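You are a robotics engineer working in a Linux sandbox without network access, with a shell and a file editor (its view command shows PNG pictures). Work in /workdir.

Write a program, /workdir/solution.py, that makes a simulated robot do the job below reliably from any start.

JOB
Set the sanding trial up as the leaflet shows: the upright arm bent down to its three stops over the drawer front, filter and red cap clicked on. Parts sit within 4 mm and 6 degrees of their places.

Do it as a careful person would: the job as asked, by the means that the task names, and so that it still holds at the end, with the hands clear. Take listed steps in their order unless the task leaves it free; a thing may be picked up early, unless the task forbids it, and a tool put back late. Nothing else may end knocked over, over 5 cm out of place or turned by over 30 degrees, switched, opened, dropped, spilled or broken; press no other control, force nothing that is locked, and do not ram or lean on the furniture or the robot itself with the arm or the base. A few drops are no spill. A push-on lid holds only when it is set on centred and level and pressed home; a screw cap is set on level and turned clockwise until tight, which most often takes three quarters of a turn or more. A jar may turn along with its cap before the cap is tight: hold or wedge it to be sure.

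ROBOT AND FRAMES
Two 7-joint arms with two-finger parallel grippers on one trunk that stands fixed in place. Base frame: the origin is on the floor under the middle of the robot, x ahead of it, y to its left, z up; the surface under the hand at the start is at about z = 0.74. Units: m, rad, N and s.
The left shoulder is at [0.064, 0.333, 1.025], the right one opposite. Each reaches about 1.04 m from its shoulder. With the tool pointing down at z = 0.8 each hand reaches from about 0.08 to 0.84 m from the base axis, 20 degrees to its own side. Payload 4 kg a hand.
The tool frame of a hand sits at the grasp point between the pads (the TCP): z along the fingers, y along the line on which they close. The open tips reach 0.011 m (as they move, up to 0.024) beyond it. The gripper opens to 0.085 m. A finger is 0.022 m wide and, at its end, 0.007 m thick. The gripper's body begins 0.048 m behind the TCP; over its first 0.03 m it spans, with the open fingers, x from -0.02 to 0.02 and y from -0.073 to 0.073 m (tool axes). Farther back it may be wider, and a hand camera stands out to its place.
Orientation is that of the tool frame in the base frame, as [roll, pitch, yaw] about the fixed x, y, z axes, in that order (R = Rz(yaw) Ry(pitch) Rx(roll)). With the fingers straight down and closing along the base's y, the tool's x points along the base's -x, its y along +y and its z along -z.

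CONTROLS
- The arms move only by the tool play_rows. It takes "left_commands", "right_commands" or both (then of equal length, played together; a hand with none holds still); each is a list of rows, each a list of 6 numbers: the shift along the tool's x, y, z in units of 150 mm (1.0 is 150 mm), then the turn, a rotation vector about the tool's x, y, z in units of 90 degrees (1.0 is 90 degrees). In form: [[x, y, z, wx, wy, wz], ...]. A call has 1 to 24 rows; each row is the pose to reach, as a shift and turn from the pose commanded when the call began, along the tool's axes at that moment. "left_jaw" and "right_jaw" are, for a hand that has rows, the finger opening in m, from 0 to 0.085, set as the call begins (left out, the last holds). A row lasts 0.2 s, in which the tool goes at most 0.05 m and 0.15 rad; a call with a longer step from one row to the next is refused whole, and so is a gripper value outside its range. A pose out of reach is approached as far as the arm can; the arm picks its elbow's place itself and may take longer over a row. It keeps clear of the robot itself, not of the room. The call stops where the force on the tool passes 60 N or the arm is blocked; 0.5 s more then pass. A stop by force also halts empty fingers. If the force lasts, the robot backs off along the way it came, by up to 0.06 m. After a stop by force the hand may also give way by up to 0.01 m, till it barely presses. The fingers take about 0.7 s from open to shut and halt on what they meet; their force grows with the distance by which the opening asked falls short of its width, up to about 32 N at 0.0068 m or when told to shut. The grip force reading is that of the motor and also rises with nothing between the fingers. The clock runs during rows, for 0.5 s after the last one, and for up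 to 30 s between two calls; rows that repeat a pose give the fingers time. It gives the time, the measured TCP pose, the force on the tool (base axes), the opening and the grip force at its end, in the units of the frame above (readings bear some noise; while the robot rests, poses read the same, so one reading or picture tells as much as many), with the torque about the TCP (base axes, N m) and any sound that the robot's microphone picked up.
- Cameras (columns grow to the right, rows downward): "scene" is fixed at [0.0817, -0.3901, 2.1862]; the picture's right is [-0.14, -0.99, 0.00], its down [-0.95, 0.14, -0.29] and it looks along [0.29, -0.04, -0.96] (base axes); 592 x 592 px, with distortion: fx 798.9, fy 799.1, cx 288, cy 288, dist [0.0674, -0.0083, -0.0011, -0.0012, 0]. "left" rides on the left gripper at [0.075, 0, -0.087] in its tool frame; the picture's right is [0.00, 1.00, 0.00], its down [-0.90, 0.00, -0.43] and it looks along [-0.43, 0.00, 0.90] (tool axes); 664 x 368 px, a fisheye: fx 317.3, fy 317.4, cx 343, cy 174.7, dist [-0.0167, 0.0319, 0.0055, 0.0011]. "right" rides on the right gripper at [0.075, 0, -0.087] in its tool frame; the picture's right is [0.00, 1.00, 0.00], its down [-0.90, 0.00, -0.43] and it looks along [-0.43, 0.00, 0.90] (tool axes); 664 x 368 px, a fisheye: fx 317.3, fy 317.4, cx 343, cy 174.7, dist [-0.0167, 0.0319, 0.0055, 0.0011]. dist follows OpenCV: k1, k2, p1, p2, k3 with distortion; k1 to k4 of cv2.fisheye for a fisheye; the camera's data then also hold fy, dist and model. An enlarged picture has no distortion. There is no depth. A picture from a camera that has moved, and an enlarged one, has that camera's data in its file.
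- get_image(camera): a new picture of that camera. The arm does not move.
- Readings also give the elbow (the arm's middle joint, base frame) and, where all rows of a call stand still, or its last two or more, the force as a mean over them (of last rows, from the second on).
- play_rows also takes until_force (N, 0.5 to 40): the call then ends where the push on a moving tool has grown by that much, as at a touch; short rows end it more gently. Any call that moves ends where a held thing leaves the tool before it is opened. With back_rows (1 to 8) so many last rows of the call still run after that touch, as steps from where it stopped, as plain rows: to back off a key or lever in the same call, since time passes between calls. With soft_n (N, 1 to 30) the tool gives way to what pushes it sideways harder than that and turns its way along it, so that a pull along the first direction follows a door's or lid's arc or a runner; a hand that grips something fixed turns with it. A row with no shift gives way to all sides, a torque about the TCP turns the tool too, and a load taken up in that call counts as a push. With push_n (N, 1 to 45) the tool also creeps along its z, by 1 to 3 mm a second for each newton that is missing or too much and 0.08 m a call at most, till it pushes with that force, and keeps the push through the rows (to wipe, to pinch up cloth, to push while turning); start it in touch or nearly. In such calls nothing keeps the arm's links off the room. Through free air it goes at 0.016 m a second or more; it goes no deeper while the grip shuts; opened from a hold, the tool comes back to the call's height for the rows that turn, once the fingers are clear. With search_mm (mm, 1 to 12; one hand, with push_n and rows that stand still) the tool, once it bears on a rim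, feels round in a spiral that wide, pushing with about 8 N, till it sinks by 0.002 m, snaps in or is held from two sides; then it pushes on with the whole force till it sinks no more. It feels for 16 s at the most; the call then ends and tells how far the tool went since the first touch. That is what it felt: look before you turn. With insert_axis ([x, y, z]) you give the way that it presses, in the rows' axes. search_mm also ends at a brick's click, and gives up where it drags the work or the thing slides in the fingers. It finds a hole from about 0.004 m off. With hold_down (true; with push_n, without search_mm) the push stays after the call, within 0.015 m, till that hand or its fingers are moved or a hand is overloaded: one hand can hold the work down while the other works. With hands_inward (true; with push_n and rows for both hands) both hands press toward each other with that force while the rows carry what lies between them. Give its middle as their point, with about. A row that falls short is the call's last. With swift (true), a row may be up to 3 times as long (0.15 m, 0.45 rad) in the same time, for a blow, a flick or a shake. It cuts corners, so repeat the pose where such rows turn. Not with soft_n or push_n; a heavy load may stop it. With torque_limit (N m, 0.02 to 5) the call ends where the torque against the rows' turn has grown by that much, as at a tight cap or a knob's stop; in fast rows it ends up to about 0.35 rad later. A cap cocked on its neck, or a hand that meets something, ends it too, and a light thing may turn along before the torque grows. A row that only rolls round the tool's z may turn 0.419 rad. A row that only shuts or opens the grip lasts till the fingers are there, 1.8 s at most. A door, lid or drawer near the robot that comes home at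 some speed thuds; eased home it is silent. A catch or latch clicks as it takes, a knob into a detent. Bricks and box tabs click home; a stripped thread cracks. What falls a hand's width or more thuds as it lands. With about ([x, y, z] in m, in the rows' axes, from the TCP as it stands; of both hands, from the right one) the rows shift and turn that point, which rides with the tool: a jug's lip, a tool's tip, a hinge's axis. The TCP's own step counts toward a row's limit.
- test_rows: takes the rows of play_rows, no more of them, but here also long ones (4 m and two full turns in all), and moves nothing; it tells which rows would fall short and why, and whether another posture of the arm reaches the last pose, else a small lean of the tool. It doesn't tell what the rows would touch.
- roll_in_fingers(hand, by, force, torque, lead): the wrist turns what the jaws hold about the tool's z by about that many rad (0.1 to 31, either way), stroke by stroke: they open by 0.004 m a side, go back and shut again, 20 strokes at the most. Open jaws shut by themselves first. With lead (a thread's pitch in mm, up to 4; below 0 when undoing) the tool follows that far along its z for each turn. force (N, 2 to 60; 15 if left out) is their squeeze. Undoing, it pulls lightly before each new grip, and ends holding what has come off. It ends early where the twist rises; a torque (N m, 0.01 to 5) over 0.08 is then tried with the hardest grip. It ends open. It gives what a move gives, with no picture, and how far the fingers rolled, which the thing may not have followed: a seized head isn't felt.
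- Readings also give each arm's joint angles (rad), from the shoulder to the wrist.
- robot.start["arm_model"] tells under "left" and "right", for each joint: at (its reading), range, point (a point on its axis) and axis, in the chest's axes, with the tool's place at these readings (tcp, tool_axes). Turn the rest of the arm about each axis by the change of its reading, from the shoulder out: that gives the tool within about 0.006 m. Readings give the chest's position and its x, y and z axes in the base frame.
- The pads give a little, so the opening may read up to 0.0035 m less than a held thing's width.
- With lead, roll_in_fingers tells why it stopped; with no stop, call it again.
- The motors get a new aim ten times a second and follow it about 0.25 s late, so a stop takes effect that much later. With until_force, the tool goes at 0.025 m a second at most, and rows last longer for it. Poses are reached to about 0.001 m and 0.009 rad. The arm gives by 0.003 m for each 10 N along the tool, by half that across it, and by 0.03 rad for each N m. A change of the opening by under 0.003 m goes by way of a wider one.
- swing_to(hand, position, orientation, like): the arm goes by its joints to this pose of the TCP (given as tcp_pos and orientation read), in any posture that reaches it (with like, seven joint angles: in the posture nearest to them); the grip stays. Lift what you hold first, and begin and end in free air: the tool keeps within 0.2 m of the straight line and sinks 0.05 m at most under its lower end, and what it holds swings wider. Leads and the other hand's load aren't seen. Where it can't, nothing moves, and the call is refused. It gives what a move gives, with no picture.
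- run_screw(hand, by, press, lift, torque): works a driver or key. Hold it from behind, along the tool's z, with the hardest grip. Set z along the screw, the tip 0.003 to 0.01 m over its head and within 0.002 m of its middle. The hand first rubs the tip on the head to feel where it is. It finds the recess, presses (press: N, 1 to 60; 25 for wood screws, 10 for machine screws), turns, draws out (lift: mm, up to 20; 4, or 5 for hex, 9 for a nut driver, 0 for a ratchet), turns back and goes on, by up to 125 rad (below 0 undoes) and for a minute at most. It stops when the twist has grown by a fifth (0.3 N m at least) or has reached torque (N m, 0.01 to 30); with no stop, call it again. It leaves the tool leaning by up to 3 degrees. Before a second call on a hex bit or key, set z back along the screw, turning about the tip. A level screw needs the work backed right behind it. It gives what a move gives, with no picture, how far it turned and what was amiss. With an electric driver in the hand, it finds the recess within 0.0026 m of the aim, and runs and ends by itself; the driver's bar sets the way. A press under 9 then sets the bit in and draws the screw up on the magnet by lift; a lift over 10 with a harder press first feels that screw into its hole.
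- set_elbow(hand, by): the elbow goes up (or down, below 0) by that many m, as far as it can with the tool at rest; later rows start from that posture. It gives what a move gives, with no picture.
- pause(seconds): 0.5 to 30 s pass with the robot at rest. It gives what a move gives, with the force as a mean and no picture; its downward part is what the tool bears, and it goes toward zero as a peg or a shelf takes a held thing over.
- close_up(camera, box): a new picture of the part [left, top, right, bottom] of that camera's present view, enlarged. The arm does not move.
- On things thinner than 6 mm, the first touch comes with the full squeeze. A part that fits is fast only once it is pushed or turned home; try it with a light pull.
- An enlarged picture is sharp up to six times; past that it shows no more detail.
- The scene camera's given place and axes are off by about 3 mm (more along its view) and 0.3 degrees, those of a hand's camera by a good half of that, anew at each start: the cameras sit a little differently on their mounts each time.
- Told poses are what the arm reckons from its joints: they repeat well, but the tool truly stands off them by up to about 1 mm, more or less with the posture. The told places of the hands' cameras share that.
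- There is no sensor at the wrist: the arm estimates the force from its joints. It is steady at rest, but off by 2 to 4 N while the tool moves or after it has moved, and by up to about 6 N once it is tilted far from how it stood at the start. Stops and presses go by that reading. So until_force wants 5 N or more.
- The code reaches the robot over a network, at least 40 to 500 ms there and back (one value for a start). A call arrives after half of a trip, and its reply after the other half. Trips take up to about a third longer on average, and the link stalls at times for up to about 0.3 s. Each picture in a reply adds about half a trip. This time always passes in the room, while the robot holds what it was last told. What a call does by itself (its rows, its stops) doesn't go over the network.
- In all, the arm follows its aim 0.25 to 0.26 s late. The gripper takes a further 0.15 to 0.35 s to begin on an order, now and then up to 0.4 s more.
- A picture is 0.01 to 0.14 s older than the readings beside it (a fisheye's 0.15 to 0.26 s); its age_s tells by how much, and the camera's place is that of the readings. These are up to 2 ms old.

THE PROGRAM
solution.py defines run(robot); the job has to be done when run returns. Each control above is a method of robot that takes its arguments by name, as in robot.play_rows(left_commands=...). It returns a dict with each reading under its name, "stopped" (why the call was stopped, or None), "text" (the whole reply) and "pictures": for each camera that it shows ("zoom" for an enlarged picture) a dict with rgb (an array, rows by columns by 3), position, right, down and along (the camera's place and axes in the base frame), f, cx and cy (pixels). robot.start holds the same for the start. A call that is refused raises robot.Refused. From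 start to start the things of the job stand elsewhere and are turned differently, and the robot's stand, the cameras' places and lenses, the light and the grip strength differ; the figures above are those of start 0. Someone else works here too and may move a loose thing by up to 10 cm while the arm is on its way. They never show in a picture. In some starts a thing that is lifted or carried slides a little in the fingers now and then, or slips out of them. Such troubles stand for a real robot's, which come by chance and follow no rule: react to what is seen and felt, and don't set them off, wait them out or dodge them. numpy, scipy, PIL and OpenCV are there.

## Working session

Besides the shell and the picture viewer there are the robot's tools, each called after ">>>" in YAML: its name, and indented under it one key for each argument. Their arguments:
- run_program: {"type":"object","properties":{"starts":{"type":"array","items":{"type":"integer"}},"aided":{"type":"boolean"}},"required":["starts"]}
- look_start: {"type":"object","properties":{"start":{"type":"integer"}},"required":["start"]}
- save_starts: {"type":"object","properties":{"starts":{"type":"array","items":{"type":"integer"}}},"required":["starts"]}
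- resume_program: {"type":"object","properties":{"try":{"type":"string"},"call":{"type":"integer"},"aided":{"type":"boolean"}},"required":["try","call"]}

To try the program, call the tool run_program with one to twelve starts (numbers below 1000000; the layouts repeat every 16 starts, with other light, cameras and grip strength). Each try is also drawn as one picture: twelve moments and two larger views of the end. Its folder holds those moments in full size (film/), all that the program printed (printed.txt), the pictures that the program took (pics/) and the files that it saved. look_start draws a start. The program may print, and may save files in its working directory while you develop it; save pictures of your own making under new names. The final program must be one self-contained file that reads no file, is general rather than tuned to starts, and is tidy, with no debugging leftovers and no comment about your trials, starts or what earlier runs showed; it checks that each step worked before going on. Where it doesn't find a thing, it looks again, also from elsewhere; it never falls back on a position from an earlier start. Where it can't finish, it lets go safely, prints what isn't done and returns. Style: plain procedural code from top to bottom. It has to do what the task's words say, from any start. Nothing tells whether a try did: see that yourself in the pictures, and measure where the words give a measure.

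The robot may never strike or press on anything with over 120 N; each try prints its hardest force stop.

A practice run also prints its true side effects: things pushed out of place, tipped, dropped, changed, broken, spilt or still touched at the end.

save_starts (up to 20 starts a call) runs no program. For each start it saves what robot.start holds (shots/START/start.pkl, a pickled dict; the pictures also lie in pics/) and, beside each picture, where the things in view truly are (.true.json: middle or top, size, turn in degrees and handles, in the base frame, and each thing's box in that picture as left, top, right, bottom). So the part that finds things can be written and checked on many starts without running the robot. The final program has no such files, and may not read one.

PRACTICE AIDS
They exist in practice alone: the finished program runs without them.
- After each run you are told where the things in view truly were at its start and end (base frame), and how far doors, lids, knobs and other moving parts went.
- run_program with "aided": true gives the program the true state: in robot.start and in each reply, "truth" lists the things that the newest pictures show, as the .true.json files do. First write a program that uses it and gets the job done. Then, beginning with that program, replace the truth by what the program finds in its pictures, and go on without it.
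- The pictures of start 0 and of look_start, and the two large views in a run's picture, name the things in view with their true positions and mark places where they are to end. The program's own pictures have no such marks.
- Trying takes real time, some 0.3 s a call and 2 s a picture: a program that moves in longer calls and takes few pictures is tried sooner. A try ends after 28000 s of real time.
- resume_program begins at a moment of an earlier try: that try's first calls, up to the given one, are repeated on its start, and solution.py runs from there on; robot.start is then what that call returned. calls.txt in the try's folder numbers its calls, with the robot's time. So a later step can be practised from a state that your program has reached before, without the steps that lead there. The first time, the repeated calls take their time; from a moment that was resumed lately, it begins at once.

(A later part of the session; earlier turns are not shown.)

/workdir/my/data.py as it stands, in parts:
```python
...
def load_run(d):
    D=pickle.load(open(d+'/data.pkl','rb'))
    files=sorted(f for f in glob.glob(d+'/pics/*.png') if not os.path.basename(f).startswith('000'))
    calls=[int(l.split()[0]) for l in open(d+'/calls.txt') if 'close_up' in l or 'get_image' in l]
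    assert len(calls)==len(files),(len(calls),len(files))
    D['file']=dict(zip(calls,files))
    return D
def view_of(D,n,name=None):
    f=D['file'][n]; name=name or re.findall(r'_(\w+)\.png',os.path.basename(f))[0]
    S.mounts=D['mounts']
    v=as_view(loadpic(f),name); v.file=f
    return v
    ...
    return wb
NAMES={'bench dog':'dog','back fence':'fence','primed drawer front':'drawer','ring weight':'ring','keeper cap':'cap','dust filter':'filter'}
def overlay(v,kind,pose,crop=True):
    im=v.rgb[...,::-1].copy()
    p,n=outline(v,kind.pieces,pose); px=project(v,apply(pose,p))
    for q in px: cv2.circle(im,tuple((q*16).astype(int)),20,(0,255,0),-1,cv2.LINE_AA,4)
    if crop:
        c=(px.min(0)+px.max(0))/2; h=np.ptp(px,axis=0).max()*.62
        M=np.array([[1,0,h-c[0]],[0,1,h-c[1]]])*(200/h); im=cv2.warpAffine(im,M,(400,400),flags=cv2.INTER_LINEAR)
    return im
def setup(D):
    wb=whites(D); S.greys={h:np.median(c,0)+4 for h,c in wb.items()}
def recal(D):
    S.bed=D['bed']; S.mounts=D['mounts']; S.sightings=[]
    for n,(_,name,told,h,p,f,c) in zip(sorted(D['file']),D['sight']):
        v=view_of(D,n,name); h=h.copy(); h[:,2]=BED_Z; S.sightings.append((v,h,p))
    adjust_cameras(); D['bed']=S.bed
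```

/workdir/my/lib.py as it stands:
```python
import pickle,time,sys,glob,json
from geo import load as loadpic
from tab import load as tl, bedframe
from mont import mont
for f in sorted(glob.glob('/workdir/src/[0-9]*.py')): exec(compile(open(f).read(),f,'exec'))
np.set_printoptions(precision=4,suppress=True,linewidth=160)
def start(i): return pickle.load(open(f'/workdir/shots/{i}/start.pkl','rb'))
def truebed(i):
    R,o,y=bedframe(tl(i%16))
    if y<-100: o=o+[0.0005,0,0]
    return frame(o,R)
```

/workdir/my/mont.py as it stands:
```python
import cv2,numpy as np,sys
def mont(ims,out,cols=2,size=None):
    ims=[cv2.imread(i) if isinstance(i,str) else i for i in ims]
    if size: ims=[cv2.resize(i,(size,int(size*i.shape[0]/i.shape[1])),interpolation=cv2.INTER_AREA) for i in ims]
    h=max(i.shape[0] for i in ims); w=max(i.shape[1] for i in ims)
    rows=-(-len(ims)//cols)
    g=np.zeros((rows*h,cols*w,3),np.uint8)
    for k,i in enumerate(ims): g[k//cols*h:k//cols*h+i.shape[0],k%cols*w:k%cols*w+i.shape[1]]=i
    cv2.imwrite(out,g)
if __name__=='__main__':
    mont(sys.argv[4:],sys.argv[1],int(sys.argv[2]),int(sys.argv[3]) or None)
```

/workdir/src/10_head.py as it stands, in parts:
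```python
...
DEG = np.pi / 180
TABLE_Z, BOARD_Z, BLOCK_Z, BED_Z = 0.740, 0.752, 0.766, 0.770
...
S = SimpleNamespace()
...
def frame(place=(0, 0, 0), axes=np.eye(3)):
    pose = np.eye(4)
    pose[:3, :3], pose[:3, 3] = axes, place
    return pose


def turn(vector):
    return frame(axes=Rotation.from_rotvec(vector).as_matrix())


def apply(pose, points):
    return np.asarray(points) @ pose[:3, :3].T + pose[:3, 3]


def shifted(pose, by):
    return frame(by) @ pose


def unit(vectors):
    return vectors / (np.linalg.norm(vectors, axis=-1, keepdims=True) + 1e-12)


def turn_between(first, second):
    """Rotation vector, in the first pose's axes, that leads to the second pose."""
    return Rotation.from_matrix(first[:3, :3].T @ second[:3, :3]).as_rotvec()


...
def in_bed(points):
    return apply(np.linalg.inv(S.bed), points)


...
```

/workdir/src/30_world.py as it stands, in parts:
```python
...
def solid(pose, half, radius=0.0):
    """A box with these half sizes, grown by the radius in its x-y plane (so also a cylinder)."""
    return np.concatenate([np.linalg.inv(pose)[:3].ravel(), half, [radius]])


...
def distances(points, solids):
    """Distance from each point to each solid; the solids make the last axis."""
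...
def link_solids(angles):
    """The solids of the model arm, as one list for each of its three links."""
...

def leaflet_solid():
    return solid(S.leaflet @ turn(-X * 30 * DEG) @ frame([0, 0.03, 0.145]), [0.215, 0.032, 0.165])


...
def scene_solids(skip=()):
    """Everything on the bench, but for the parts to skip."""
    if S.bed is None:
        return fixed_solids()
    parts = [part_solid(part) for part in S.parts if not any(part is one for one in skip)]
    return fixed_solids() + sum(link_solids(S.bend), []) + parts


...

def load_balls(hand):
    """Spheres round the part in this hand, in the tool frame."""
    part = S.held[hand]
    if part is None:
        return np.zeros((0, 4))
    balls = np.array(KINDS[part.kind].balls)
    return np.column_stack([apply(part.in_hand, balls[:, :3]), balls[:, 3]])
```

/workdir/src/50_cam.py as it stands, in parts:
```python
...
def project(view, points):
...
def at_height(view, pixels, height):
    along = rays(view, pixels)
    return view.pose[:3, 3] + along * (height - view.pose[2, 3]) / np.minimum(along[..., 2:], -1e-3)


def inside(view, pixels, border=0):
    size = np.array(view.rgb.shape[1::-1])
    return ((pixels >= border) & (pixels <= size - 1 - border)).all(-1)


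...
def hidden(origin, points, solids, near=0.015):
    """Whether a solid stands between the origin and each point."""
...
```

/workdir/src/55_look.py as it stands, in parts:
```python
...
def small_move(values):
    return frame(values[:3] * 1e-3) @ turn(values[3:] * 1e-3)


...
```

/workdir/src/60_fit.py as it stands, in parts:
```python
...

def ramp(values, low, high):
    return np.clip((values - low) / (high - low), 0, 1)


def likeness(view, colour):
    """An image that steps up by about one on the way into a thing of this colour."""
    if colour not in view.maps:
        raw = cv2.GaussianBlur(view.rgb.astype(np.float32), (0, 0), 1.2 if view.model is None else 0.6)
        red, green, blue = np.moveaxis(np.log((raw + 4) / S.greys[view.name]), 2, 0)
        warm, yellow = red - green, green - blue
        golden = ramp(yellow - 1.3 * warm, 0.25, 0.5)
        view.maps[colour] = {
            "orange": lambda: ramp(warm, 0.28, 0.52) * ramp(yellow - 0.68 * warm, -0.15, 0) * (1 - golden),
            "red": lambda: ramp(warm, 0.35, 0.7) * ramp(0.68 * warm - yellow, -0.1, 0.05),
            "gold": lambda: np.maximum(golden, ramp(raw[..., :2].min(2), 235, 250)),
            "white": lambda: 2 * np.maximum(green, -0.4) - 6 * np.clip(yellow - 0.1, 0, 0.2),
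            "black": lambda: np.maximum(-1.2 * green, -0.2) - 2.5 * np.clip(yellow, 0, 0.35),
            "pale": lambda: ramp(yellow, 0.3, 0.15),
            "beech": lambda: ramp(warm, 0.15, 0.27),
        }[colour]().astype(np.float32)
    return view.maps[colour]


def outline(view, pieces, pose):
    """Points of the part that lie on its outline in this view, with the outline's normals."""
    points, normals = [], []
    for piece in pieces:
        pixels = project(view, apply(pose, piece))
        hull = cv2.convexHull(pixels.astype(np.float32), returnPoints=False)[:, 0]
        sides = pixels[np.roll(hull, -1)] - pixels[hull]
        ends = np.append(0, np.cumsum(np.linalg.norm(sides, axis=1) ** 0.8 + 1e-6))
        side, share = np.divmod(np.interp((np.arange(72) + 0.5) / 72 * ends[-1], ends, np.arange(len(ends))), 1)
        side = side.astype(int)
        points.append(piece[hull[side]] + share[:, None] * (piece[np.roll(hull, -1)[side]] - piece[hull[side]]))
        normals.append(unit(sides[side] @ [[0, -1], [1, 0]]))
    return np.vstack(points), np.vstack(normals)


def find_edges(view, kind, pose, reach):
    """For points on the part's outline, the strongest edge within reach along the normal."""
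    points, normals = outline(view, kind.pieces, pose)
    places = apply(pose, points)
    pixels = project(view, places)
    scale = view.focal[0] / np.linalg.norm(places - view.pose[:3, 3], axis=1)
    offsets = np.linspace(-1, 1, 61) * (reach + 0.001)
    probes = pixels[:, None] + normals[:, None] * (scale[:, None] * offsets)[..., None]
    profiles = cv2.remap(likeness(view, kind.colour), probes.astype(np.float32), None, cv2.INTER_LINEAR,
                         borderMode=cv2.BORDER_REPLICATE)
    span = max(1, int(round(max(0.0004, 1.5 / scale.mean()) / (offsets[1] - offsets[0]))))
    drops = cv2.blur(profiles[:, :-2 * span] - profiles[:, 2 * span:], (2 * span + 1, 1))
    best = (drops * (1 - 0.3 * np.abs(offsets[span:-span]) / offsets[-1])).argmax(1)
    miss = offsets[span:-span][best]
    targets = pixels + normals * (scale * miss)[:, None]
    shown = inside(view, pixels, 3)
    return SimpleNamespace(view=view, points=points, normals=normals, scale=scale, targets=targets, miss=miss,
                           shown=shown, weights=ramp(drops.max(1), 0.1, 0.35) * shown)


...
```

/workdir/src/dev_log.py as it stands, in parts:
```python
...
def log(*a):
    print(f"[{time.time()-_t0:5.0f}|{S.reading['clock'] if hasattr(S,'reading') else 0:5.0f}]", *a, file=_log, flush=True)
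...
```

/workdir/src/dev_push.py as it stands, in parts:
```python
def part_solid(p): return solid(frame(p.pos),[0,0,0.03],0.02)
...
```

```bash
cd /workdir
cat > src/15_kinds.py <<'E'
# ---------------------------------------------------------------- the loose parts

def circle(radius, count=24, z=0.0):
    angles = np.arange(count) * 2 * np.pi / count
    return np.column_stack([radius * np.cos(angles), radius * np.sin(angles), np.full(count, z)])


def turned(*profile):
    """Corner points of a round body with these (radius, height) steps."""
    return np.vstack([circle(radius, 36, z) for radius, z in profile])


def squared(*profile):
    """Corner points of a square body with these (half length, half width, height) steps."""
    return np.array([(a * x, b * y, z) for x, y, z in profile for a in (-1, 1) for b in (-1, 1)])


PIN = turned((0.004, 0), (0.004, -0.012), (0.0023, -0.014))

# For each kind of part: how many there are, its colour, its area from above in square mm, and its
# body's length (0 if round), width and height; the convex pieces whose outlines have that colour;
# the pins or the hole on its underside; the range of heights at which the fingers may pinch it.
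KINDS = {kind.name: kind for kind in (
    SimpleNamespace(name="fence", count=1, colour="orange", area=(1100, 4500), length=0.14, width=0.016, height=0.014,
                    pieces=[squared((0.07, 0.008, 0), (0.07, 0.008, 0.011), (0.07, 0.005, 0.014))],
                    marks=[PIN + X * 0.05, PIN - X * 0.05], waist=(0.001, 0.012)),
    SimpleNamespace(name="dog", count=4, colour="orange", area=(70, 800), length=0, width=0.016, height=0.014,
                    pieces=[turned((0.008, 0), (0.008, 0.011), (0.0057, 0.014))],
                    marks=[PIN], waist=(0, 0.011)),
    SimpleNamespace(name="drawer front", count=1, colour="white", area=(4500, 13000), length=0.15, width=0.058,
                    height=0.018, pieces=[squared((0.075, 0.029, 0.018))], marks=[], waist=(0.004, 0.018)),
    SimpleNamespace(name="filter", count=1, colour="black", area=(200, 2200), length=0, width=0.031, height=0.05,
                    pieces=[turned((0.015, 0.0445), (0.015, 0.05)), turned((0.0155, 0), (0.0155, 0.011))],
                    marks=[], waist=(0.03, 0.05)),
    SimpleNamespace(name="ring", count=2, colour="gold", area=(300, 3000), length=0, width=0.036, height=0.012,
                    pieces=[turned((0.018, 0.0003), (0.018, 0.0117))], marks=[], waist=(0, 0.012)),
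    SimpleNamespace(name="cap", count=1, colour="red", area=(90, 900), length=0, width=0.018, height=0.018,
                    pieces=[turned((0.0089, 0), (0.0089, 0.015), (0.0056, 0.018))],
                    marks=[turned((0.0046, 0))], waist=(0, 0.015)))}


def middle(part):
    return apply(part.pose, Z * part.kind.height / 2)


def corners(kind):
    """Points on the whole of a part, pins included."""
    points = np.vstack(kind.pieces + kind.marks)
    points = np.vstack([points, kind.pieces[0] * [1, 1, 0]])
    return np.vstack([points * [share, 1, 1] for share in np.linspace(0, 1, 6)]) if kind.length else points


E
python3 - <<'E'
p='/workdir/src/30_world.py'; s=open(p).read()
s=s.replace('''def leaflet_solid():''','''def part_solid(part):
    kind, low = part.kind, corners(part.kind)[:, 2].min()
    pose, half = part.pose @ frame(Z * (kind.height + low) / 2), (kind.height - low) / 2
    if kind.length:
        return solid(pose, [kind.length / 2, kind.width / 2, half])
    return solid(pose, [0, 0, half], kind.width / 2)


def leaflet_solid():''')
a=s.index('def load_balls')
s=s[:a]+'''def load_balls(hand):
    """Points of the part in this hand, as small spheres in the tool frame."""
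    part = S.held[hand]
    if part is None:
        return np.zeros((0, 4))
    points = corners(part.kind)[::1 if part.kind.name == "drawer front" else 9]
    return np.column_stack([apply(part.in_hand, points), np.full(len(points), 0.002)])


'''
open(p,'w').write(s)
p='/workdir/src/60_fit.py'; s=open(p).read()
a=s.index('def ramp'); b=s.index('def outline')
s=s[:a]+'''def ramp(values, low, high):
    return np.clip((values - low) / (high - low), 0, 1)


def likeness(view, colour):
    """An image that steps up by about one on the way into a thing of this colour. Colours are
    taken relative to the grey of the bed."""
    if colour not in view.maps:
        raw = cv2.GaussianBlur(view.rgb.astype(np.float32), (0, 0), 1.2 if view.model is None else 0.6)
        red, green, blue = np.moveaxis(np.log((raw + 4) / S.greys[view.name]), 2, 0)
        warm, yellow = red - green, green - blue
        golden = ramp(yellow - 1.3 * warm, 0.25, 0.5)
        view.maps[colour] = {
            "orange": lambda: ramp(warm, 0.28, 0.52) * ramp(yellow - 0.68 * warm, -0.15, 0) * (1 - golden),
            "red": lambda: ramp(warm, 0.35, 0.7) * ramp(0.68 * warm - yellow, -0.1, 0.05),
            "gold": lambda: np.maximum(golden, ramp(raw[..., :2].min(2), 235, 250)),
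            "white": lambda: 2 * np.maximum(green, -0.4) - 6 * np.clip(yellow - 0.1, 0, 0.2),
            "black": lambda: np.maximum(-1.2 * green, -0.2) - 2.5 * np.clip(yellow, 0, 0.35),
            "paper": lambda: ramp(yellow, 0.3, 0.12),
            "beech": lambda: 2 * warm + 2 * yellow + green,
            "any": lambda: np.dstack([green, 2 * warm, 2 * yellow]),
        }[colour]().astype(np.float32)
    return view.maps[colour]


'''+s[b:]
a=s.index('def find_edges')
s=s[:a]+'''def profiles_across(view, colour, places, normals, reach):
    """How much the likeness drops, going outward, at offsets within reach of each place. Also
    returns those offsets, the places' pixels, and the pixels per metre there."""
    pixels = project(view, places)
    scale = view.focal[0] / np.linalg.norm(places - view.pose[:3, 3], axis=1)
    half = max(0.0004, 1.5 / scale.mean())
    offsets = np.linspace(-1, 1, 61) * (reach + half)
    probes = pixels[:, None] + normals[:, None] * (scale[:, None] * offsets)[..., None]
    values = cv2.remap(likeness(view, colour), probes.astype(np.float32), None, cv2.INTER_LINEAR,
                       borderMode=cv2.BORDER_REPLICATE)
    span = max(1, int(round(half / (offsets[1] - offsets[0]))))
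    drops = cv2.blur(values[:, :-2 * span] - values[:, 2 * span:], (span // 2 * 2 + 1, 1))
    return drops, offsets[span:-span], pixels, scale


def find_edges(view, kind, pose, reach):
    """For points on the part's outline, the strongest edge within reach along the normal."""
    points, normals = outline(view, kind.pieces, pose)
    drops, offsets, pixels, scale = profiles_across(view, kind.colour, apply(pose, points), normals, reach)
    miss = offsets[(drops * (1 - 0.2 * (offsets / offsets[-1]) ** 2)).argmax(1)]
    shown = inside(view, pixels, 3)
    return SimpleNamespace(points=points, normals=normals, scale=scale, miss=miss, shown=shown,
                           targets=pixels + normals * (scale * miss)[:, None],
                           weights=ramp(drops.max(1), 0.1, 0.35) * shown)


def support(view, kind, pose):
    """The share of the part's outline that the picture bears out."""
    edges = find_edges(view, kind, pose, 0.003 if view.model else 0.0015)
    near = np.exp(-(edges.miss / max(0.0006, 1.5 / edges.scale.mean())) ** 2)
    return (edges.weights * near).sum() / max(edges.shown.sum(), 0.6 * len(near))


def mark_support(view, kind, pose):
    """Above zero if the pins or the hole show where this pose would have them in view, else below."""
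    if not kind.marks:
        return 0.0
    points, normals = outline(view, kind.marks, pose)
    drops, _, pixels, _ = profiles_across(view, "any", apply(pose, points), normals, 0.0007)
    body = cv2.convexHull(project(view, apply(pose, kind.pieces[0])).astype(np.float32))
    beyond = np.array([cv2.pointPolygonTest(body, pixel.tolist(), True) < -4 for pixel in pixels])
    from_below = (view.pose[:3, 3] - pose[:3, 3]) @ pose[:3, 2] < -0.02
    shown = (beyond | from_below) & inside(view, pixels, 3)
    return np.mean(shown * (ramp(np.linalg.norm(drops, axis=2).max(1), 0.1, 0.4) - 0.55))


def fit_pose(views, kind, pose, reaches=(0.012, 0.008, 0.006, 0.004, 0.003, 0.002, 0.001, 0.001), prior=None):
    """Move the pose until the part's outline lies on the edges in all views; the prior, if any,
    gives further residuals for a pose. The arm is not quite where it reckons, so with several
    views each camera may shift a little. Returns the pose and the views so shifted."""
    about = frame(Z * kind.height / 2)
    shifts = np.zeros(2 * len(views))
    damping = np.diag([1e-2] * 3 + [4e-5] * 3 + [1e-2 if len(views) > 1 else 1e6] * len(shifts))

    def moved(change):
        places = (shifts + change[6:]).reshape(-1, 2) * 1e-3
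        return (pose @ about @ small_move(change[:6]) @ np.linalg.inv(about),
                [SimpleNamespace(**{**vars(view), "pose": view.pose @ frame([*place, 0])})
                 for view, place in zip(views, places)])

    def misses(change):
        there, cameras = moved(change)
        rows = [((project(camera, apply(there, edges.points)) - edges.targets) * edges.normals).sum(1)
                / edges.scale * 1e3 for camera, edges in zip(cameras, found)]
        return np.concatenate(rows + [2.5 * (shifts + change[6:]), prior(there) if prior else []])

    for reach in reaches:
        change = np.zeros(len(damping))
        found = [find_edges(camera, kind, pose, reach) for camera in moved(change)[1]]
        weights = np.concatenate([edges.weights for edges in found])
        start = misses(change)
        rates = np.column_stack([(misses(0.1 * step) - start) / 0.1 for step in np.eye(len(change))])
        for spread in np.array([1000, 700, 500, 350, 300, 300]) * reach:
            left = (start + rates @ change)[:len(weights)]
            trust = np.append(weights / (1 + (left / spread) ** 2), np.ones(len(start) - len(weights)))
            change = -np.linalg.solve(rates.T @ (rates * trust[:, None]) + damping, rates.T @ (trust * start))
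        pose, cameras = moved(change)
        shifts = shifts + change[6:]
    return pose, cameras


def near_pose(pose, place, axes, shift, twist):
    """A prior: the point of the part at that place stays within about shift (m), and the part
    turns by about twist (rad) at most, along and about each of the given axes."""
    local = apply(np.linalg.inv(pose), place)
    return lambda there: np.append((apply(there, local) - place) @ axes / shift,
                                   pose[:3, :3] @ turn_between(pose, there) @ axes / twist)


def first_guesses(kind, heading):
    """Orientations from which a fit reaches every way in which such a part may lie."""
    if kind.name == "fence":
        return [turn(Z * heading) @ turn(X * roll) for roll in np.arange(0, 360, 30) * DEG]
    if kind.length:
        return [turn(Z * heading)]
    tilt = (40 if kind.name == "ring" else 90) * DEG
    return [np.eye(4), turn(X * np.pi)] + [turn(Z * yaw) @ turn(X * tilt) for yaw in np.arange(0, 360, 45) * DEG]


def tidy_pose(kind, pose):
    """A round part's pose with its y level; one that is all but plumb is taken as plumb."""
    axis, centre = pose[:3, 2], apply(pose, Z * kind.height / 2)
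    if kind.length:
        return pose
    tilt = np.arccos(np.clip(abs(axis[2]) if kind.name == "ring" else axis[2], -1, 1))
    if np.sin(tilt) < np.sin(6 * DEG):
        axes = frame(axes=S.bed[:3, :3]) @ turn(Y * np.pi * (tilt > 1))
    else:
        axis = axis * np.sign(axis[2]) if kind.name == "ring" else axis
        axes = turn(Z * np.arctan2(axis[1], axis[0])) @ turn(Y * tilt)
    return frame(centre) @ axes @ frame(-Z * kind.height / 2)


def rank_poses(views, kind, guesses):
    """Fits from these first poses, each with its score, the best first."""
    fits = []
    for guess in guesses:
        pose, cameras = fit_pose(views, kind, guess)
        afloat = distances(apply(pose, corners(kind)), scene_solids()).min()
        score = np.mean([support(view, kind, pose) + 0.6 * mark_support(view, kind, pose) for view in cameras])
        fits.append((score - 0.25 * ramp(afloat, 0.0015, 0.006), tidy_pose(kind, pose)))
    return sorted(fits, key=lambda fit: -fit[0])


'''
open(p,'w').write(s)
E
sed -i "s/'primed drawer front':'drawer'/'primed drawer front':'drawer front'/" my/data.py
cat >> my/data.py <<'E'
def prep(d):
    D=load_run(d); recal(D); setup(D); S.parts=[]; S.bend=np.zeros(3)
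    S.rail=S.bed@frame([0.322,0.185,TABLE_Z+0.009]); S.leaflet=S.bed@frame([-0.05,0.19,TABLE_Z])
    return D
E
cat > my/t14.py <<'E'
import sys; sys.path.insert(0,'my')
exec(open('my/lib.py').read()); exec(open('my/data.py').read())
rng=np.random.default_rng(int(sys.argv[1]))
for s in (0,2,9,10,14,15):
    D=prep(f'runs/007_start{s}')
    for t,ns in D['parts']:
        k=KINDS[NAMES[t['name']]]; vs=[view_of(D,n,h) for n,h in ns]
        c=np.array(t['centre']); t0=time.time(); z0=0 if k.name in('dog','fence') else k.height/2
        g=c+rng.uniform(-1,1,3)*[.005,.005,.008]
        R=rank_poses(vs,k,[frame(g)@A@frame(-Z*k.height/2) for A in first_guesses(k,(t['yaw']+rng.normal()*2)*DEG)])
        q,p=R[0]; riv=[r[0] for r in R if r[1][:3,2]@p[:3,2]<np.cos(20*DEG)]+[0]
        tilt=np.degrees(np.arccos(np.clip(p[2,2],-1,1)))
        print(s,k.name,'%.2f rival %.2f'%(q,riv[0]),'err',np.round((apply(p,Z*z0)-c)*1e3,1),'tilt %.1f'%tilt,t['tilt'],'%.1fs'%(time.time()-t0),'<<<<<' if abs(tilt-t['tilt'])>5 else '')
E
python3 my/t14.py 0
```

```text
0 dog 1.00 rival 0.61 err [-0.9  1.8  0.5] tilt 0.0 0 0.3s 
0 fence 0.76 rival 0.37 err [-0.5  1.  -0.1] tilt 3.2 0 0.3s 
0 drawer front 0.97 rival 0.00 err [-0.2  1.1  0.2] tilt 0.5 0 0.1s 
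0 ring 0.88 rival 0.72 err [-0.1  0.7 -0.3] tilt 0.0 0 0.2s 
0 ring 0.82 rival 0.64 err [-0.1  0.9 -0.2] tilt 39.9 41 0.2s 
0 cap 0.91 rival 0.65 err [-0.1  0.3 -0.1] tilt 180.0 180 0.3s 
0 filter 0.71 rival 0.51 err [-0.1  0.9 -0.6] tilt 0.0 0 0.3s 
2 dog 0.99 rival 0.50 err [0.  0.3 0.6] tilt 0.0 0 0.3s 
2 fence 0.90 rival 0.60 err [-0.3 -0.1  0.3] tilt 89.1 90 0.4s 
2 drawer front 0.98 rival 0.00 err [0.  0.  0.2] tilt 0.2 0 0.1s 
2 ring 0.87 rival 0.53 err [0.6 0.7 0.4] tilt 22.2 23 0.3s 
2 ring 0.76 rival 0.69 err [ 0.1 -0.2 -0.2] tilt 23.7 21 0.2s 
2 cap 0.94 rival 0.50 err [ 0.1 -0.5  0.6] tilt 180.0 180 0.2s 
2 filter 0.72 rival 0.51 err [0.7 0.  0.5] tilt 0.0 0 0.2s 
9 dog 1.10 rival 0.55 err [-0.9  0.3  0. ] tilt 90.1 90 0.3s 
9 dog 0.98 rival 0.57 err [-0.2  0.2  0.2] tilt 0.0 0 0.3s 
9 fence 0.86 rival 0.75 err [0.1 0.1 0.1] tilt 12.7 11 0.3s 
9 drawer front 0.98 rival 0.00 err [ 0.  -0.2  0.7] tilt 0.2 0 0.0s 
9 ring 0.88 rival 0.73 err [-0.3  0.5  0.2] tilt 0.0 0 0.2s 
9 ring 0.84 rival 0.69 err [ 0.3  0.7 -0.3] tilt 0.0 0 0.2s 
9 cap 0.85 rival 0.62 err [-0.1  0.1  0.4] tilt 0.0 0 0.3s 
9 filter 0.70 rival 0.51 err [-0.1  0.4  0.2] tilt 0.0 0 0.4s 
10 dog 1.00 rival 0.58 err [ 0.5  0.  -0.4] tilt 0.0 0 0.3s 
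10 fence 0.89 rival 0.64 err [ 0.4 -1.   0.6] tilt 84.5 90 0.3s <<<<<
10 drawer front 0.94 rival 0.00 err [ 0.1 -0.   0.3] tilt 0.0 0 0.1s 
10 ring 0.86 rival 0.41 err [ 0.4 -0.5 -0.1] tilt 0.0 0 0.2s 
10 ring 0.87 rival 0.73 err [ 0.6 -0.2 -0.3] tilt 0.0 0 0.3s 
10 cap 0.88 rival 0.67 err [ 0.4 -0.1 -0.4] tilt 91.9 89 0.3s 
10 filter 0.72 rival 0.51 err [1.1 0.6 0.8] tilt 0.0 0 0.3s 
14 dog 1.03 rival 0.62 err [2.2 0.  0.5] tilt 118.0 119 0.3s 
14 dog 1.04 rival 0.86 err [ 2.3 -1.7 -0.6] tilt 0.0 0 0.3s 
14 fence 1.05 rival 0.85 err [-1.   0.5  0.5] tilt 133.7 135 0.4s 
14 drawer front 0.99 rival 0.00 err [-1.5 -0.4  0.9] tilt 0.2 0 0.1s 
14 ring 0.65 rival 0.00 err [-0.4 -1.5  0.3] tilt 0.0 0 0.3s 
14 ring 0.87 rival 0.62 err [ 2.1 -0.8 -0.2] tilt 0.0 0 0.2s 
14 cap 0.93 rival 0.83 err [ 2.5 -1.   0.4] tilt 0.0 0 0.3s 
14 filter 0.71 rival 0.51 err [ 2.6 -0.9  0.5] tilt 0.0 0 0.3s 
15 dog 1.08 rival 0.56 err [ 0.7 -1.4 -0.5] tilt 89.7 90 0.4s 
15 dog 0.97 rival 0.62 err [ 0.5 -1.6 -0.6] tilt 0.0 0 0.4s 
15 fence 0.81 rival 0.64 err [ 1.8 -1.1 -0.6] tilt 7.3 8 0.6s 
15 drawer front 0.92 rival 0.00 err [ 0.5 -0.9  0. ] tilt 0.6 0 0.1s 
15 ring 0.87 rival 0.72 err [ 1.2 -1.2 -0.4] tilt 0.0 0 0.4s 
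15 ring 0.85 rival 0.72 err [ 0.2 -1.2 -0.9] tilt 0.0 0 0.4s 
15 cap 0.88 rival 0.78 err [ 0.8 -1.5 -0.1] tilt 0.0 0 0.7s 
15 filter 0.69 rival 0.50 err [ 0.9 -1.4 -0.4] tilt 0.0 0 0.7s 
```

```bash
cd /workdir && for i in 1 2 3 4; do python3 my/t14.py $i | grep '<<<' & done; wait; cat > my/t15.py <<'E'
import sys; sys.path.insert(0,'my')
exec(open('my/lib.py').read()); exec(open('my/data.py').read())
cur=[]; k=KINDS['fence']
for s in (0,2,9,10,14,15):
    D=prep(f'runs/007_start{s}')
    for t,ns in D['parts']:
        if t['name']!='back fence': continue
        vs=[view_of(D,n,h) for n,h in ns]
        R=rank_poses(vs,k,[frame(t['centre'])@A@frame(-Z*k.height/2) for A in first_guesses(k,t['yaw']*DEG)])
        cur.append((t,vs,R[0][1]))
def val(p,show=False):
    l,r,h,c,d,e=p*1e-3; k.pieces=[squared((l,r,0),(l,r,h-c),(l-e,r-d,h))]; out=[]; ims=[]
    for t,vs,q in cur:
        q,cams=fit_pose(vs,k,q,(.002,.001,.001,.001)); out+=[support(v,k,q) for v in cams]
        if show:
            print(np.round(out[-2:],2),np.degrees(np.arccos(q[2,2])),t['tilt'])
            for v in cams:
                im=overlay(v,k,q,False)
                for sg in (1,-1):
                    c=project(v,apply(q,[sg*.066,0,.007])); ims.append(cv2.warpAffine(im,np.array([[1,0,65-c[0]],[0,1,65-c[1]]])*1.7,(220,220),flags=cv2.INTER_CUBIC))
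    if show: mont(ims,'my/b.png',8)
    return np.mean(out)
p=np.array([70,8,14,3,3,0.]); b=val(p)
for st in (1,1,.5,.5,.25):
    for i in range(len(p)):
        for sg in (1,-1):
            q=p.copy(); q[i]+=sg*st; w=val(q)
            if w>b: b,p=w,q; break
print(p,b); val(p,True)
E
python3 my/t15.py
```

```text
0 drawer front 0.44 rival 0.00 err [11.9 -6.  -6. ] tilt 6.1 0 0.1s <<<<<
2 dog 0.33 rival 0.32 err [-0.9  7.   5.7] tilt 75.6 0 0.7s <<<<<
10 fence 0.90 rival 0.64 err [ 0.4 -1.   0.6] tilt 84.5 90 0.9s <<<<<
0 cap 0.90 rival 0.65 err [-0.2  0.4  0. ] tilt 173.9 180 0.7s <<<<<
2 dog 0.55 rival 0.51 err [-3.1  0.2  1.3] tilt 25.8 0 0.5s <<<<<
2 cap 0.63 rival 0.50 err [-0.3  1.2  1. ] tilt 160.6 180 0.8s <<<<<
10 fence 0.89 rival 0.64 err [ 0.4 -1.   0.6] tilt 84.4 90 1.1s <<<<<
10 fence 0.90 rival 0.64 err [ 0.4 -1.   0.6] tilt 84.5 90 1.1s <<<<<
0 cap 0.65 rival 0.59 err [0.4 0.4 2.7] tilt 0.0 180 0.6s <<<<<
10 fence 0.90 rival 0.64 err [ 0.4 -1.   0.6] tilt 84.5 90 1.0s <<<<<
[70.25  8.   13.75  2.    2.5   1.75] 0.9263469843084066
[0.96 0.94] 1.4662412659156343 0
[0.93 0.9 ] 87.98151781840795 90
[0.97 0.97] 10.703284304274375 11
[0.9  0.89] 83.30825888881813 90
[0.89 0.86] 133.77655679085672 135
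[0.96 0.94] 7.288554869309014 8
```

View /workdir/my/b.png

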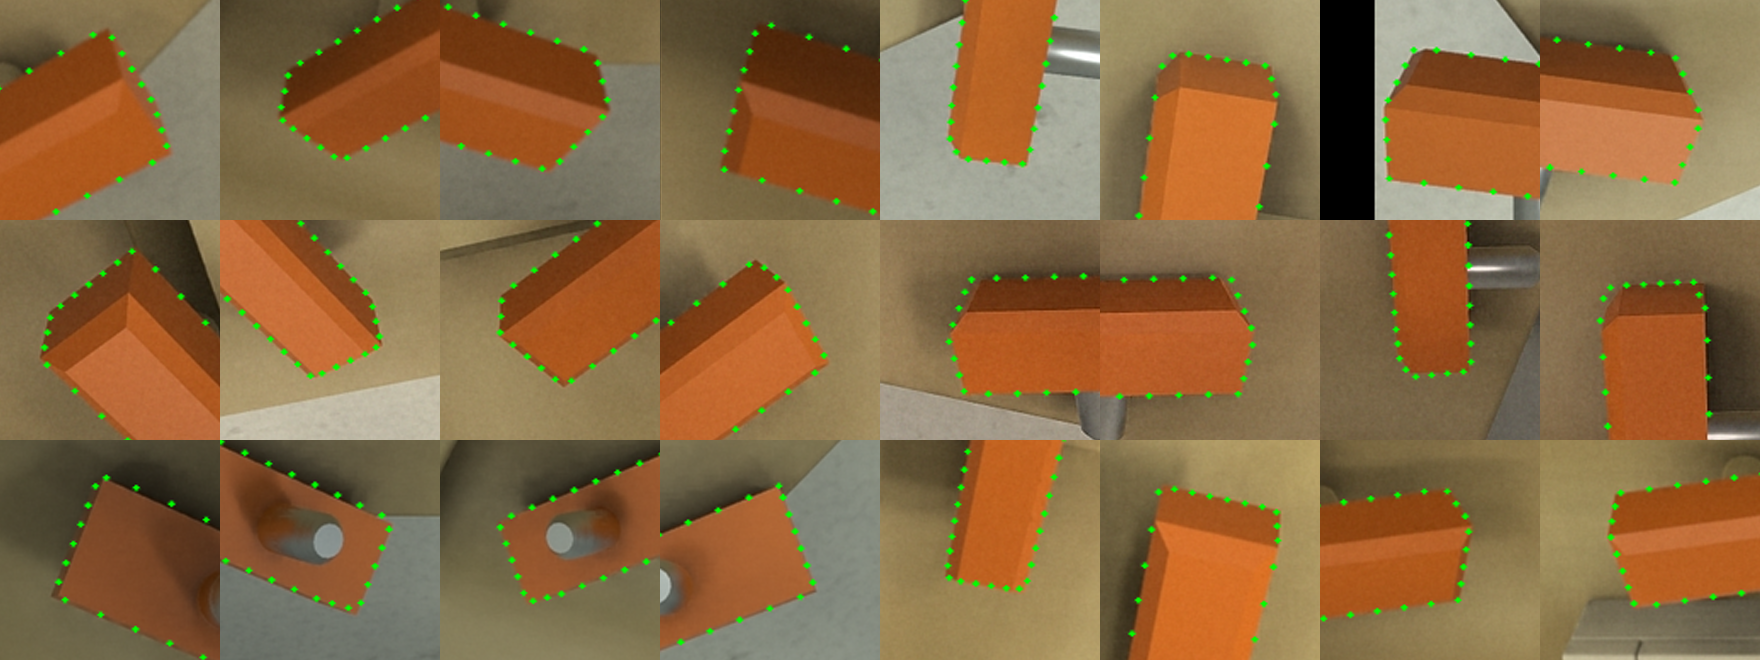

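```bash
cd /workdir && sed -i 's/(0.07, 0.008, 0.011), (0.07, 0.005, 0.014))/(0.07, 0.008, 0.011), (0.0677, 0.0057, 0.014))/' src/15_kinds.py && python3 - <<'E'
p='/workdir/src/60_fit.py'; s=open(p).read()
a=s.index('def rank_poses')
s=s[:a]+'''def rate_fit(views, kind, guess, solids):
    """Fit a resting part from this first pose; returns a score of about one at best, and the pose."""
    pose, cameras = fit_pose(views, kind, guess)
    afloat = distances(apply(pose, corners(kind)), solids).min()
    score = np.mean([support(view, kind, pose) + 0.6 * mark_support(view, kind, pose) for view in cameras])
    return score - 0.25 * ramp(afloat, 0.0015, 0.006), tidy_pose(kind, pose)


def best_fit(views, kind, place, heading):
    """The likeliest pose of a part that lies about there, its score, and its lead over the best
    fit that points another way."""
    solids, fits, centres = scene_solids(), [], [place + Z * rise for rise in (-0.008, 0, 0.008)]
    for _ in range(2):
        fits += [rate_fit(views, kind, frame(centre) @ axes @ frame(-Z * kind.height / 2), solids)
                 for centre in centres for axes in first_guesses(kind, heading)]
        score, pose = max(fits, key=lambda fit: fit[0])
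        centres = [apply(pose, Z * kind.height / 2)]
    rival = max([value for value, there in fits if there[:3, 2] @ pose[:3, 2] < np.cos(30 * DEG)], default=0)
    return pose, score, score - rival


'''
open(p,'w').write(s)
E
cat > src/65_find.py <<'E'
# ---------------------------------------------------------------- finding things on the bench

SURVEY_SPOTS = [(0.27, -0.07), (0.2, 0.13), (0.0, 0.08), (-0.02, -0.1), (-0.3, -0.04), (-0.28, 0.1)]
LEAFLET = SimpleNamespace(colour="paper", height=0.0, pieces=[squared((0.21, 0.04, 0)) + Y * 0.04])
RAIL = SimpleNamespace(colour="beech", height=0.0, pieces=[squared((0.023, 0.1, 0.009))])


def fit_flat(views, shape, guesses):
    """The best pose for a thing that stands on the table, so can only shift and turn on it."""
    fits = []
    for guess in guesses:
        prior = near_pose(guess, guess[:3, 3], np.eye(3), [0.1, 0.1, 1e-5], [1e-4, 1e-4, 1])
        pose, cameras = fit_pose(views, shape, guess, (0.02, 0.015, 0.01, 0.006, 0.004, 0.003), prior)
        fits.append((sum(support(view, shape, pose) for view in cameras), pose))
    return max(fits, key=lambda fit: fit[0])


def find_neighbours(views):
    """Measure where the leaflet and the nearest door rail stand, to keep clear of them."""
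    lean = turn(X * 60 * DEG)
    score, pose = fit_flat(views, LEAFLET, [S.bed @ frame([x, y, TABLE_Z]) @ lean
                                            for x in (-0.12, -0.06, 0) for y in (0.155, 0.18, 0.205)])
    S.leaflet = pose @ lean.T
    score2, pose = fit_flat(views, RAIL, [S.bed @ frame([x, y, TABLE_Z + 0.009])
                                         for x in (0.3, 0.322, 0.344) for y in (0.16, 0.185, 0.21)])
    S.rail = pose
    return score, score2


def blobs(view, kind):
    """Patches of the picture that may be a part of this kind: the ray to each and its heading."""
    mask = cv2.morphologyEx(np.uint8(likeness(view, kind.colour) > 0.45), cv2.MORPH_OPEN, np.ones((3, 3)))
    level = BOARD_Z + 0.8 * kind.height
    found = []
    for contour in cv2.findContours(mask, cv2.RETR_LIST, cv2.CHAIN_APPROX_NONE)[0]:
        pixels = contour[:, 0].astype(float)
        if len(pixels) < 12 or not inside(view, pixels, 2).all() or cv2.contourArea(contour, True) > 0:
            continue
        rim = at_height(view, pixels, level)
        flat = np.float32(rim[:, :2] * 1e3)
        (x, y), sides, angle = cv2.minAreaRect(flat)
        place = np.array([x / 1e3, y / 1e3, level])
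        sight = unit(place - view.pose[:3, 3])
        local = in_bed(place)
        if (kind.area[0] < cv2.contourArea(flat) * -sight[2] < kind.area[1] and sight[2] < -0.6
                and (max(sides) > 90) == bool(kind.length) and -0.5 < local[0] < 0.48 and -0.22 < local[1] < 0.33
                and not hidden(view.pose[:3, 3], place, [leaflet_solid()] + sum(link_solids(S.bend), []), 0)[0]):
            found.append(SimpleNamespace(place=place, sight=sight, heading=(angle + 90 * (sides[1] > sides[0])) * DEG))
    return found


def candidates(views, kind):
    """Places where a part of this kind seems to lie, with headings; those seen most often first."""
    found, groups = sum((blobs(view, kind) for view in views), []), []
    while found:
        near = [np.linalg.norm(blob.place - found[0].place) < max(0.022, kind.length / 3) for blob in found]
        groups.append([blob for blob, close in zip(found, near) if close])
        found = [blob for blob, close in zip(found, near) if not close]
    places = []
    for group in sorted(groups, key=len, reverse=True):
        across = [np.eye(3) - 0.98 * np.outer(blob.sight, blob.sight) for blob in group]
        place = np.linalg.solve(sum(across), sum(part @ blob.place for part, blob in zip(across, group)))
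        places.append((place, group[0].heading, len(group)))
    return places


E
cat > my/t16.py <<'E'
import sys; sys.path.insert(0,'my')
exec(open('my/lib.py').read()); exec(open('my/data.py').read())
ims=[]
for s in (0,2,9,10,14,15):
    D=prep(f'runs/007_start{s}'); vs=[view_of(D,n) for n in D['survey']]; t0=time.time()
    sc=find_neighbours(vs); T=list(D['truth'].values())
    lf=[t for t in T if t['name']=='leaflet'][0]; rl=min([t for t in T if t['name']=='door rail'],key=lambda t:np.linalg.norm(t['centre']-S.rail[:3,3]))
    print(s,np.round(sc,2),'leaflet',(apply(np.linalg.inv(S.leaflet),lf['centre'])*1e3).round(),np.degrees(turn_between(np.eye(4),S.leaflet)[2]).round(1),lf['yaw'],'rail',((S.rail[:3,3]-rl['centre'])*1e3).round(),np.degrees(turn_between(np.eye(4),S.rail)[2]).round(1)+90,rl['yaw'],'%.1fs'%(time.time()-t0))
    for k in KINDS.values():
        tr=[t for t in T if NAMES.get(t['name'])==k.name]; o=[]
        for p,h,n in candidates(vs,k):
            t=min(tr,key=lambda t:np.linalg.norm(t['centre']-p)); e=(p-t['centre'])*1e3
            o.append(f"{n}:{e.round().astype(int)}" if np.linalg.norm(e)<30 else f"FALSE{n}{in_bed(p).round(2)}")
        print('    ',k.name,len(tr),*o)
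    if s in(2,9): ims+=[v.rgb[...,::-1] for v in vs]
mont(ims,'my/b.png',3,560)
E
python3 my/t16.py
```

```text
0 [1.37 1.27] leaflet [ -0.  98. 133.] -129.0 -129.0 rail [-2.  2.  0.] -44.69999999999999 -45.0 1.2s
     fence 1 2:[-4 -1 10]
     dog 4 3:[-2  1  6] 3:[-2  1  7] 2:[-2  1  6] 1:[-2  2  9]
     drawer front 1 2:[-2  1 10] FALSE1[-0.02 -0.06  0.77]
     filter 1 3:[ 2  2 21] FALSE1[ 0.17 -0.06  0.79] FALSE1[-0.2   0.19  0.79]
     ring 2 3:[0 0 1] 2:[-1  1  3]
     cap 1 2:[-2  2  8]
2 [1.9  1.47] leaflet [  5.  96. 133.] -86.8 -87.0 rail [ 0.  2. -0.] -0.7000000000000028 0.0 1.1s
     fence 1 2:[ 9 -6  6]
     dog 4 4:[ 0 -1  5] 2:[0 0 5] 2:[ 0 -1  5] 2:[-3  1 -2]
     drawer front 1 FALSE1[ 0.05 -0.07  0.77] 1:[-1 -1  5]
     filter 1 FALSE2[-0.17  0.2   0.79] 1:[-7 11 15] FALSE1[ 0.17 -0.04  0.79]
     ring 2 3:[ 1 -1  0] 2:[ 7  3 11]
     cap 1 2:[0 0 4]
9 [1.65 1.99] leaflet [  1.  96. 133.] -79.1 -79.0 rail [ 0.  2. -0.] 0.5999999999999943 0.0 1.0s
     fence 1 2:[1 1 6]
     dog 4 3:[-7 -1  2] 3:[ 1 -1  5] 3:[0 0 4] 2:[0 0 4]
     drawer front 1 FALSE2[ 0.03 -0.05  0.76] 1:[0 0 5]
     filter 1 4:[-1  1 22] FALSE1[ 0.17 -0.07  0.79]
     ring 2 2:[ 0 -1  5] 1:[-6  0 16] 1:[11 14 16] 1:[12  8 16]
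     cap 1 4:[ 0 -1  0]
10 [1.41 2.64] leaflet [ -0.  97. 133.] -91.6 -92.0 rail [ 0.  3. -0.] 0.0 0.0 1.0s
     fence 1 2:[  7 -17  13]
     dog 4 4:[0 0 5] 3:[0 0 7] 2:[1 1 6] 2:[1 1 5]
     drawer front 1 FALSE1[ 0.05 -0.06  0.77]
     filter 1 3:[ 1  0 21] FALSE1[0.25 0.12 0.79] FALSE1[0.33 0.23 0.79] FALSE1[0.08 0.23 0.79]
     ring 2 2:[0 0 3] 2:[5 3 6] 1:[-13   8  16]
     cap 1 2:[3 1 4] 1:[-19   4  17]
14 [1.43 2.06] leaflet [  4.  93. 133.] -140.4 -140.0 rail [ 2. -0. -0.] -45.099999999999994 -45.0 1.0s
     fence 1 2:[ 4 -3  2]
     dog 4 3:[-5 -2  0] 3:[ 2 -2  5] 3:[ 3 -2  4] 2:[ 2 -1  5]
     drawer front 1 FALSE2[ 0.04 -0.04  0.77] 1:[3 0 5]
     filter 1 2:[ 4  0 22] FALSE1[0.06 0.19 0.79] FALSE1[ 0.17 -0.04  0.79] FALSE1[-0.19  0.22  0.79]
     ring 2 3:[ 2 -1  0] 2:[ 2 -6  5] 2:[17  0  9]
     cap 1 4:[ 2 -1  0]
15 [2.3  2.28] leaflet [ -3.  95. 133.] -76.7 -77.0 rail [ 0.  1. -0.] -0.20000000000000284 0.0 1.0s
     fence 1 1:[ 2 -1  3]
     dog 4 2:[4 3 3] 2:[ 1 -2  4] 2:[ 0 -1  5] 2:[0 0 6] 1:[13  2 15]
     drawer front 1 FALSE3[ 0.06 -0.06  0.77]
     filter 1 2:[ 1 -1 20] FALSE1[0.09 0.07 0.79] FALSE1[-0.2   0.2   0.79]
     ring 2 2:[-1  1  1] 2:[ 1 -1  3] 1:[18 -7 16]
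     cap 1 2:[ 0 -1 -1]
```

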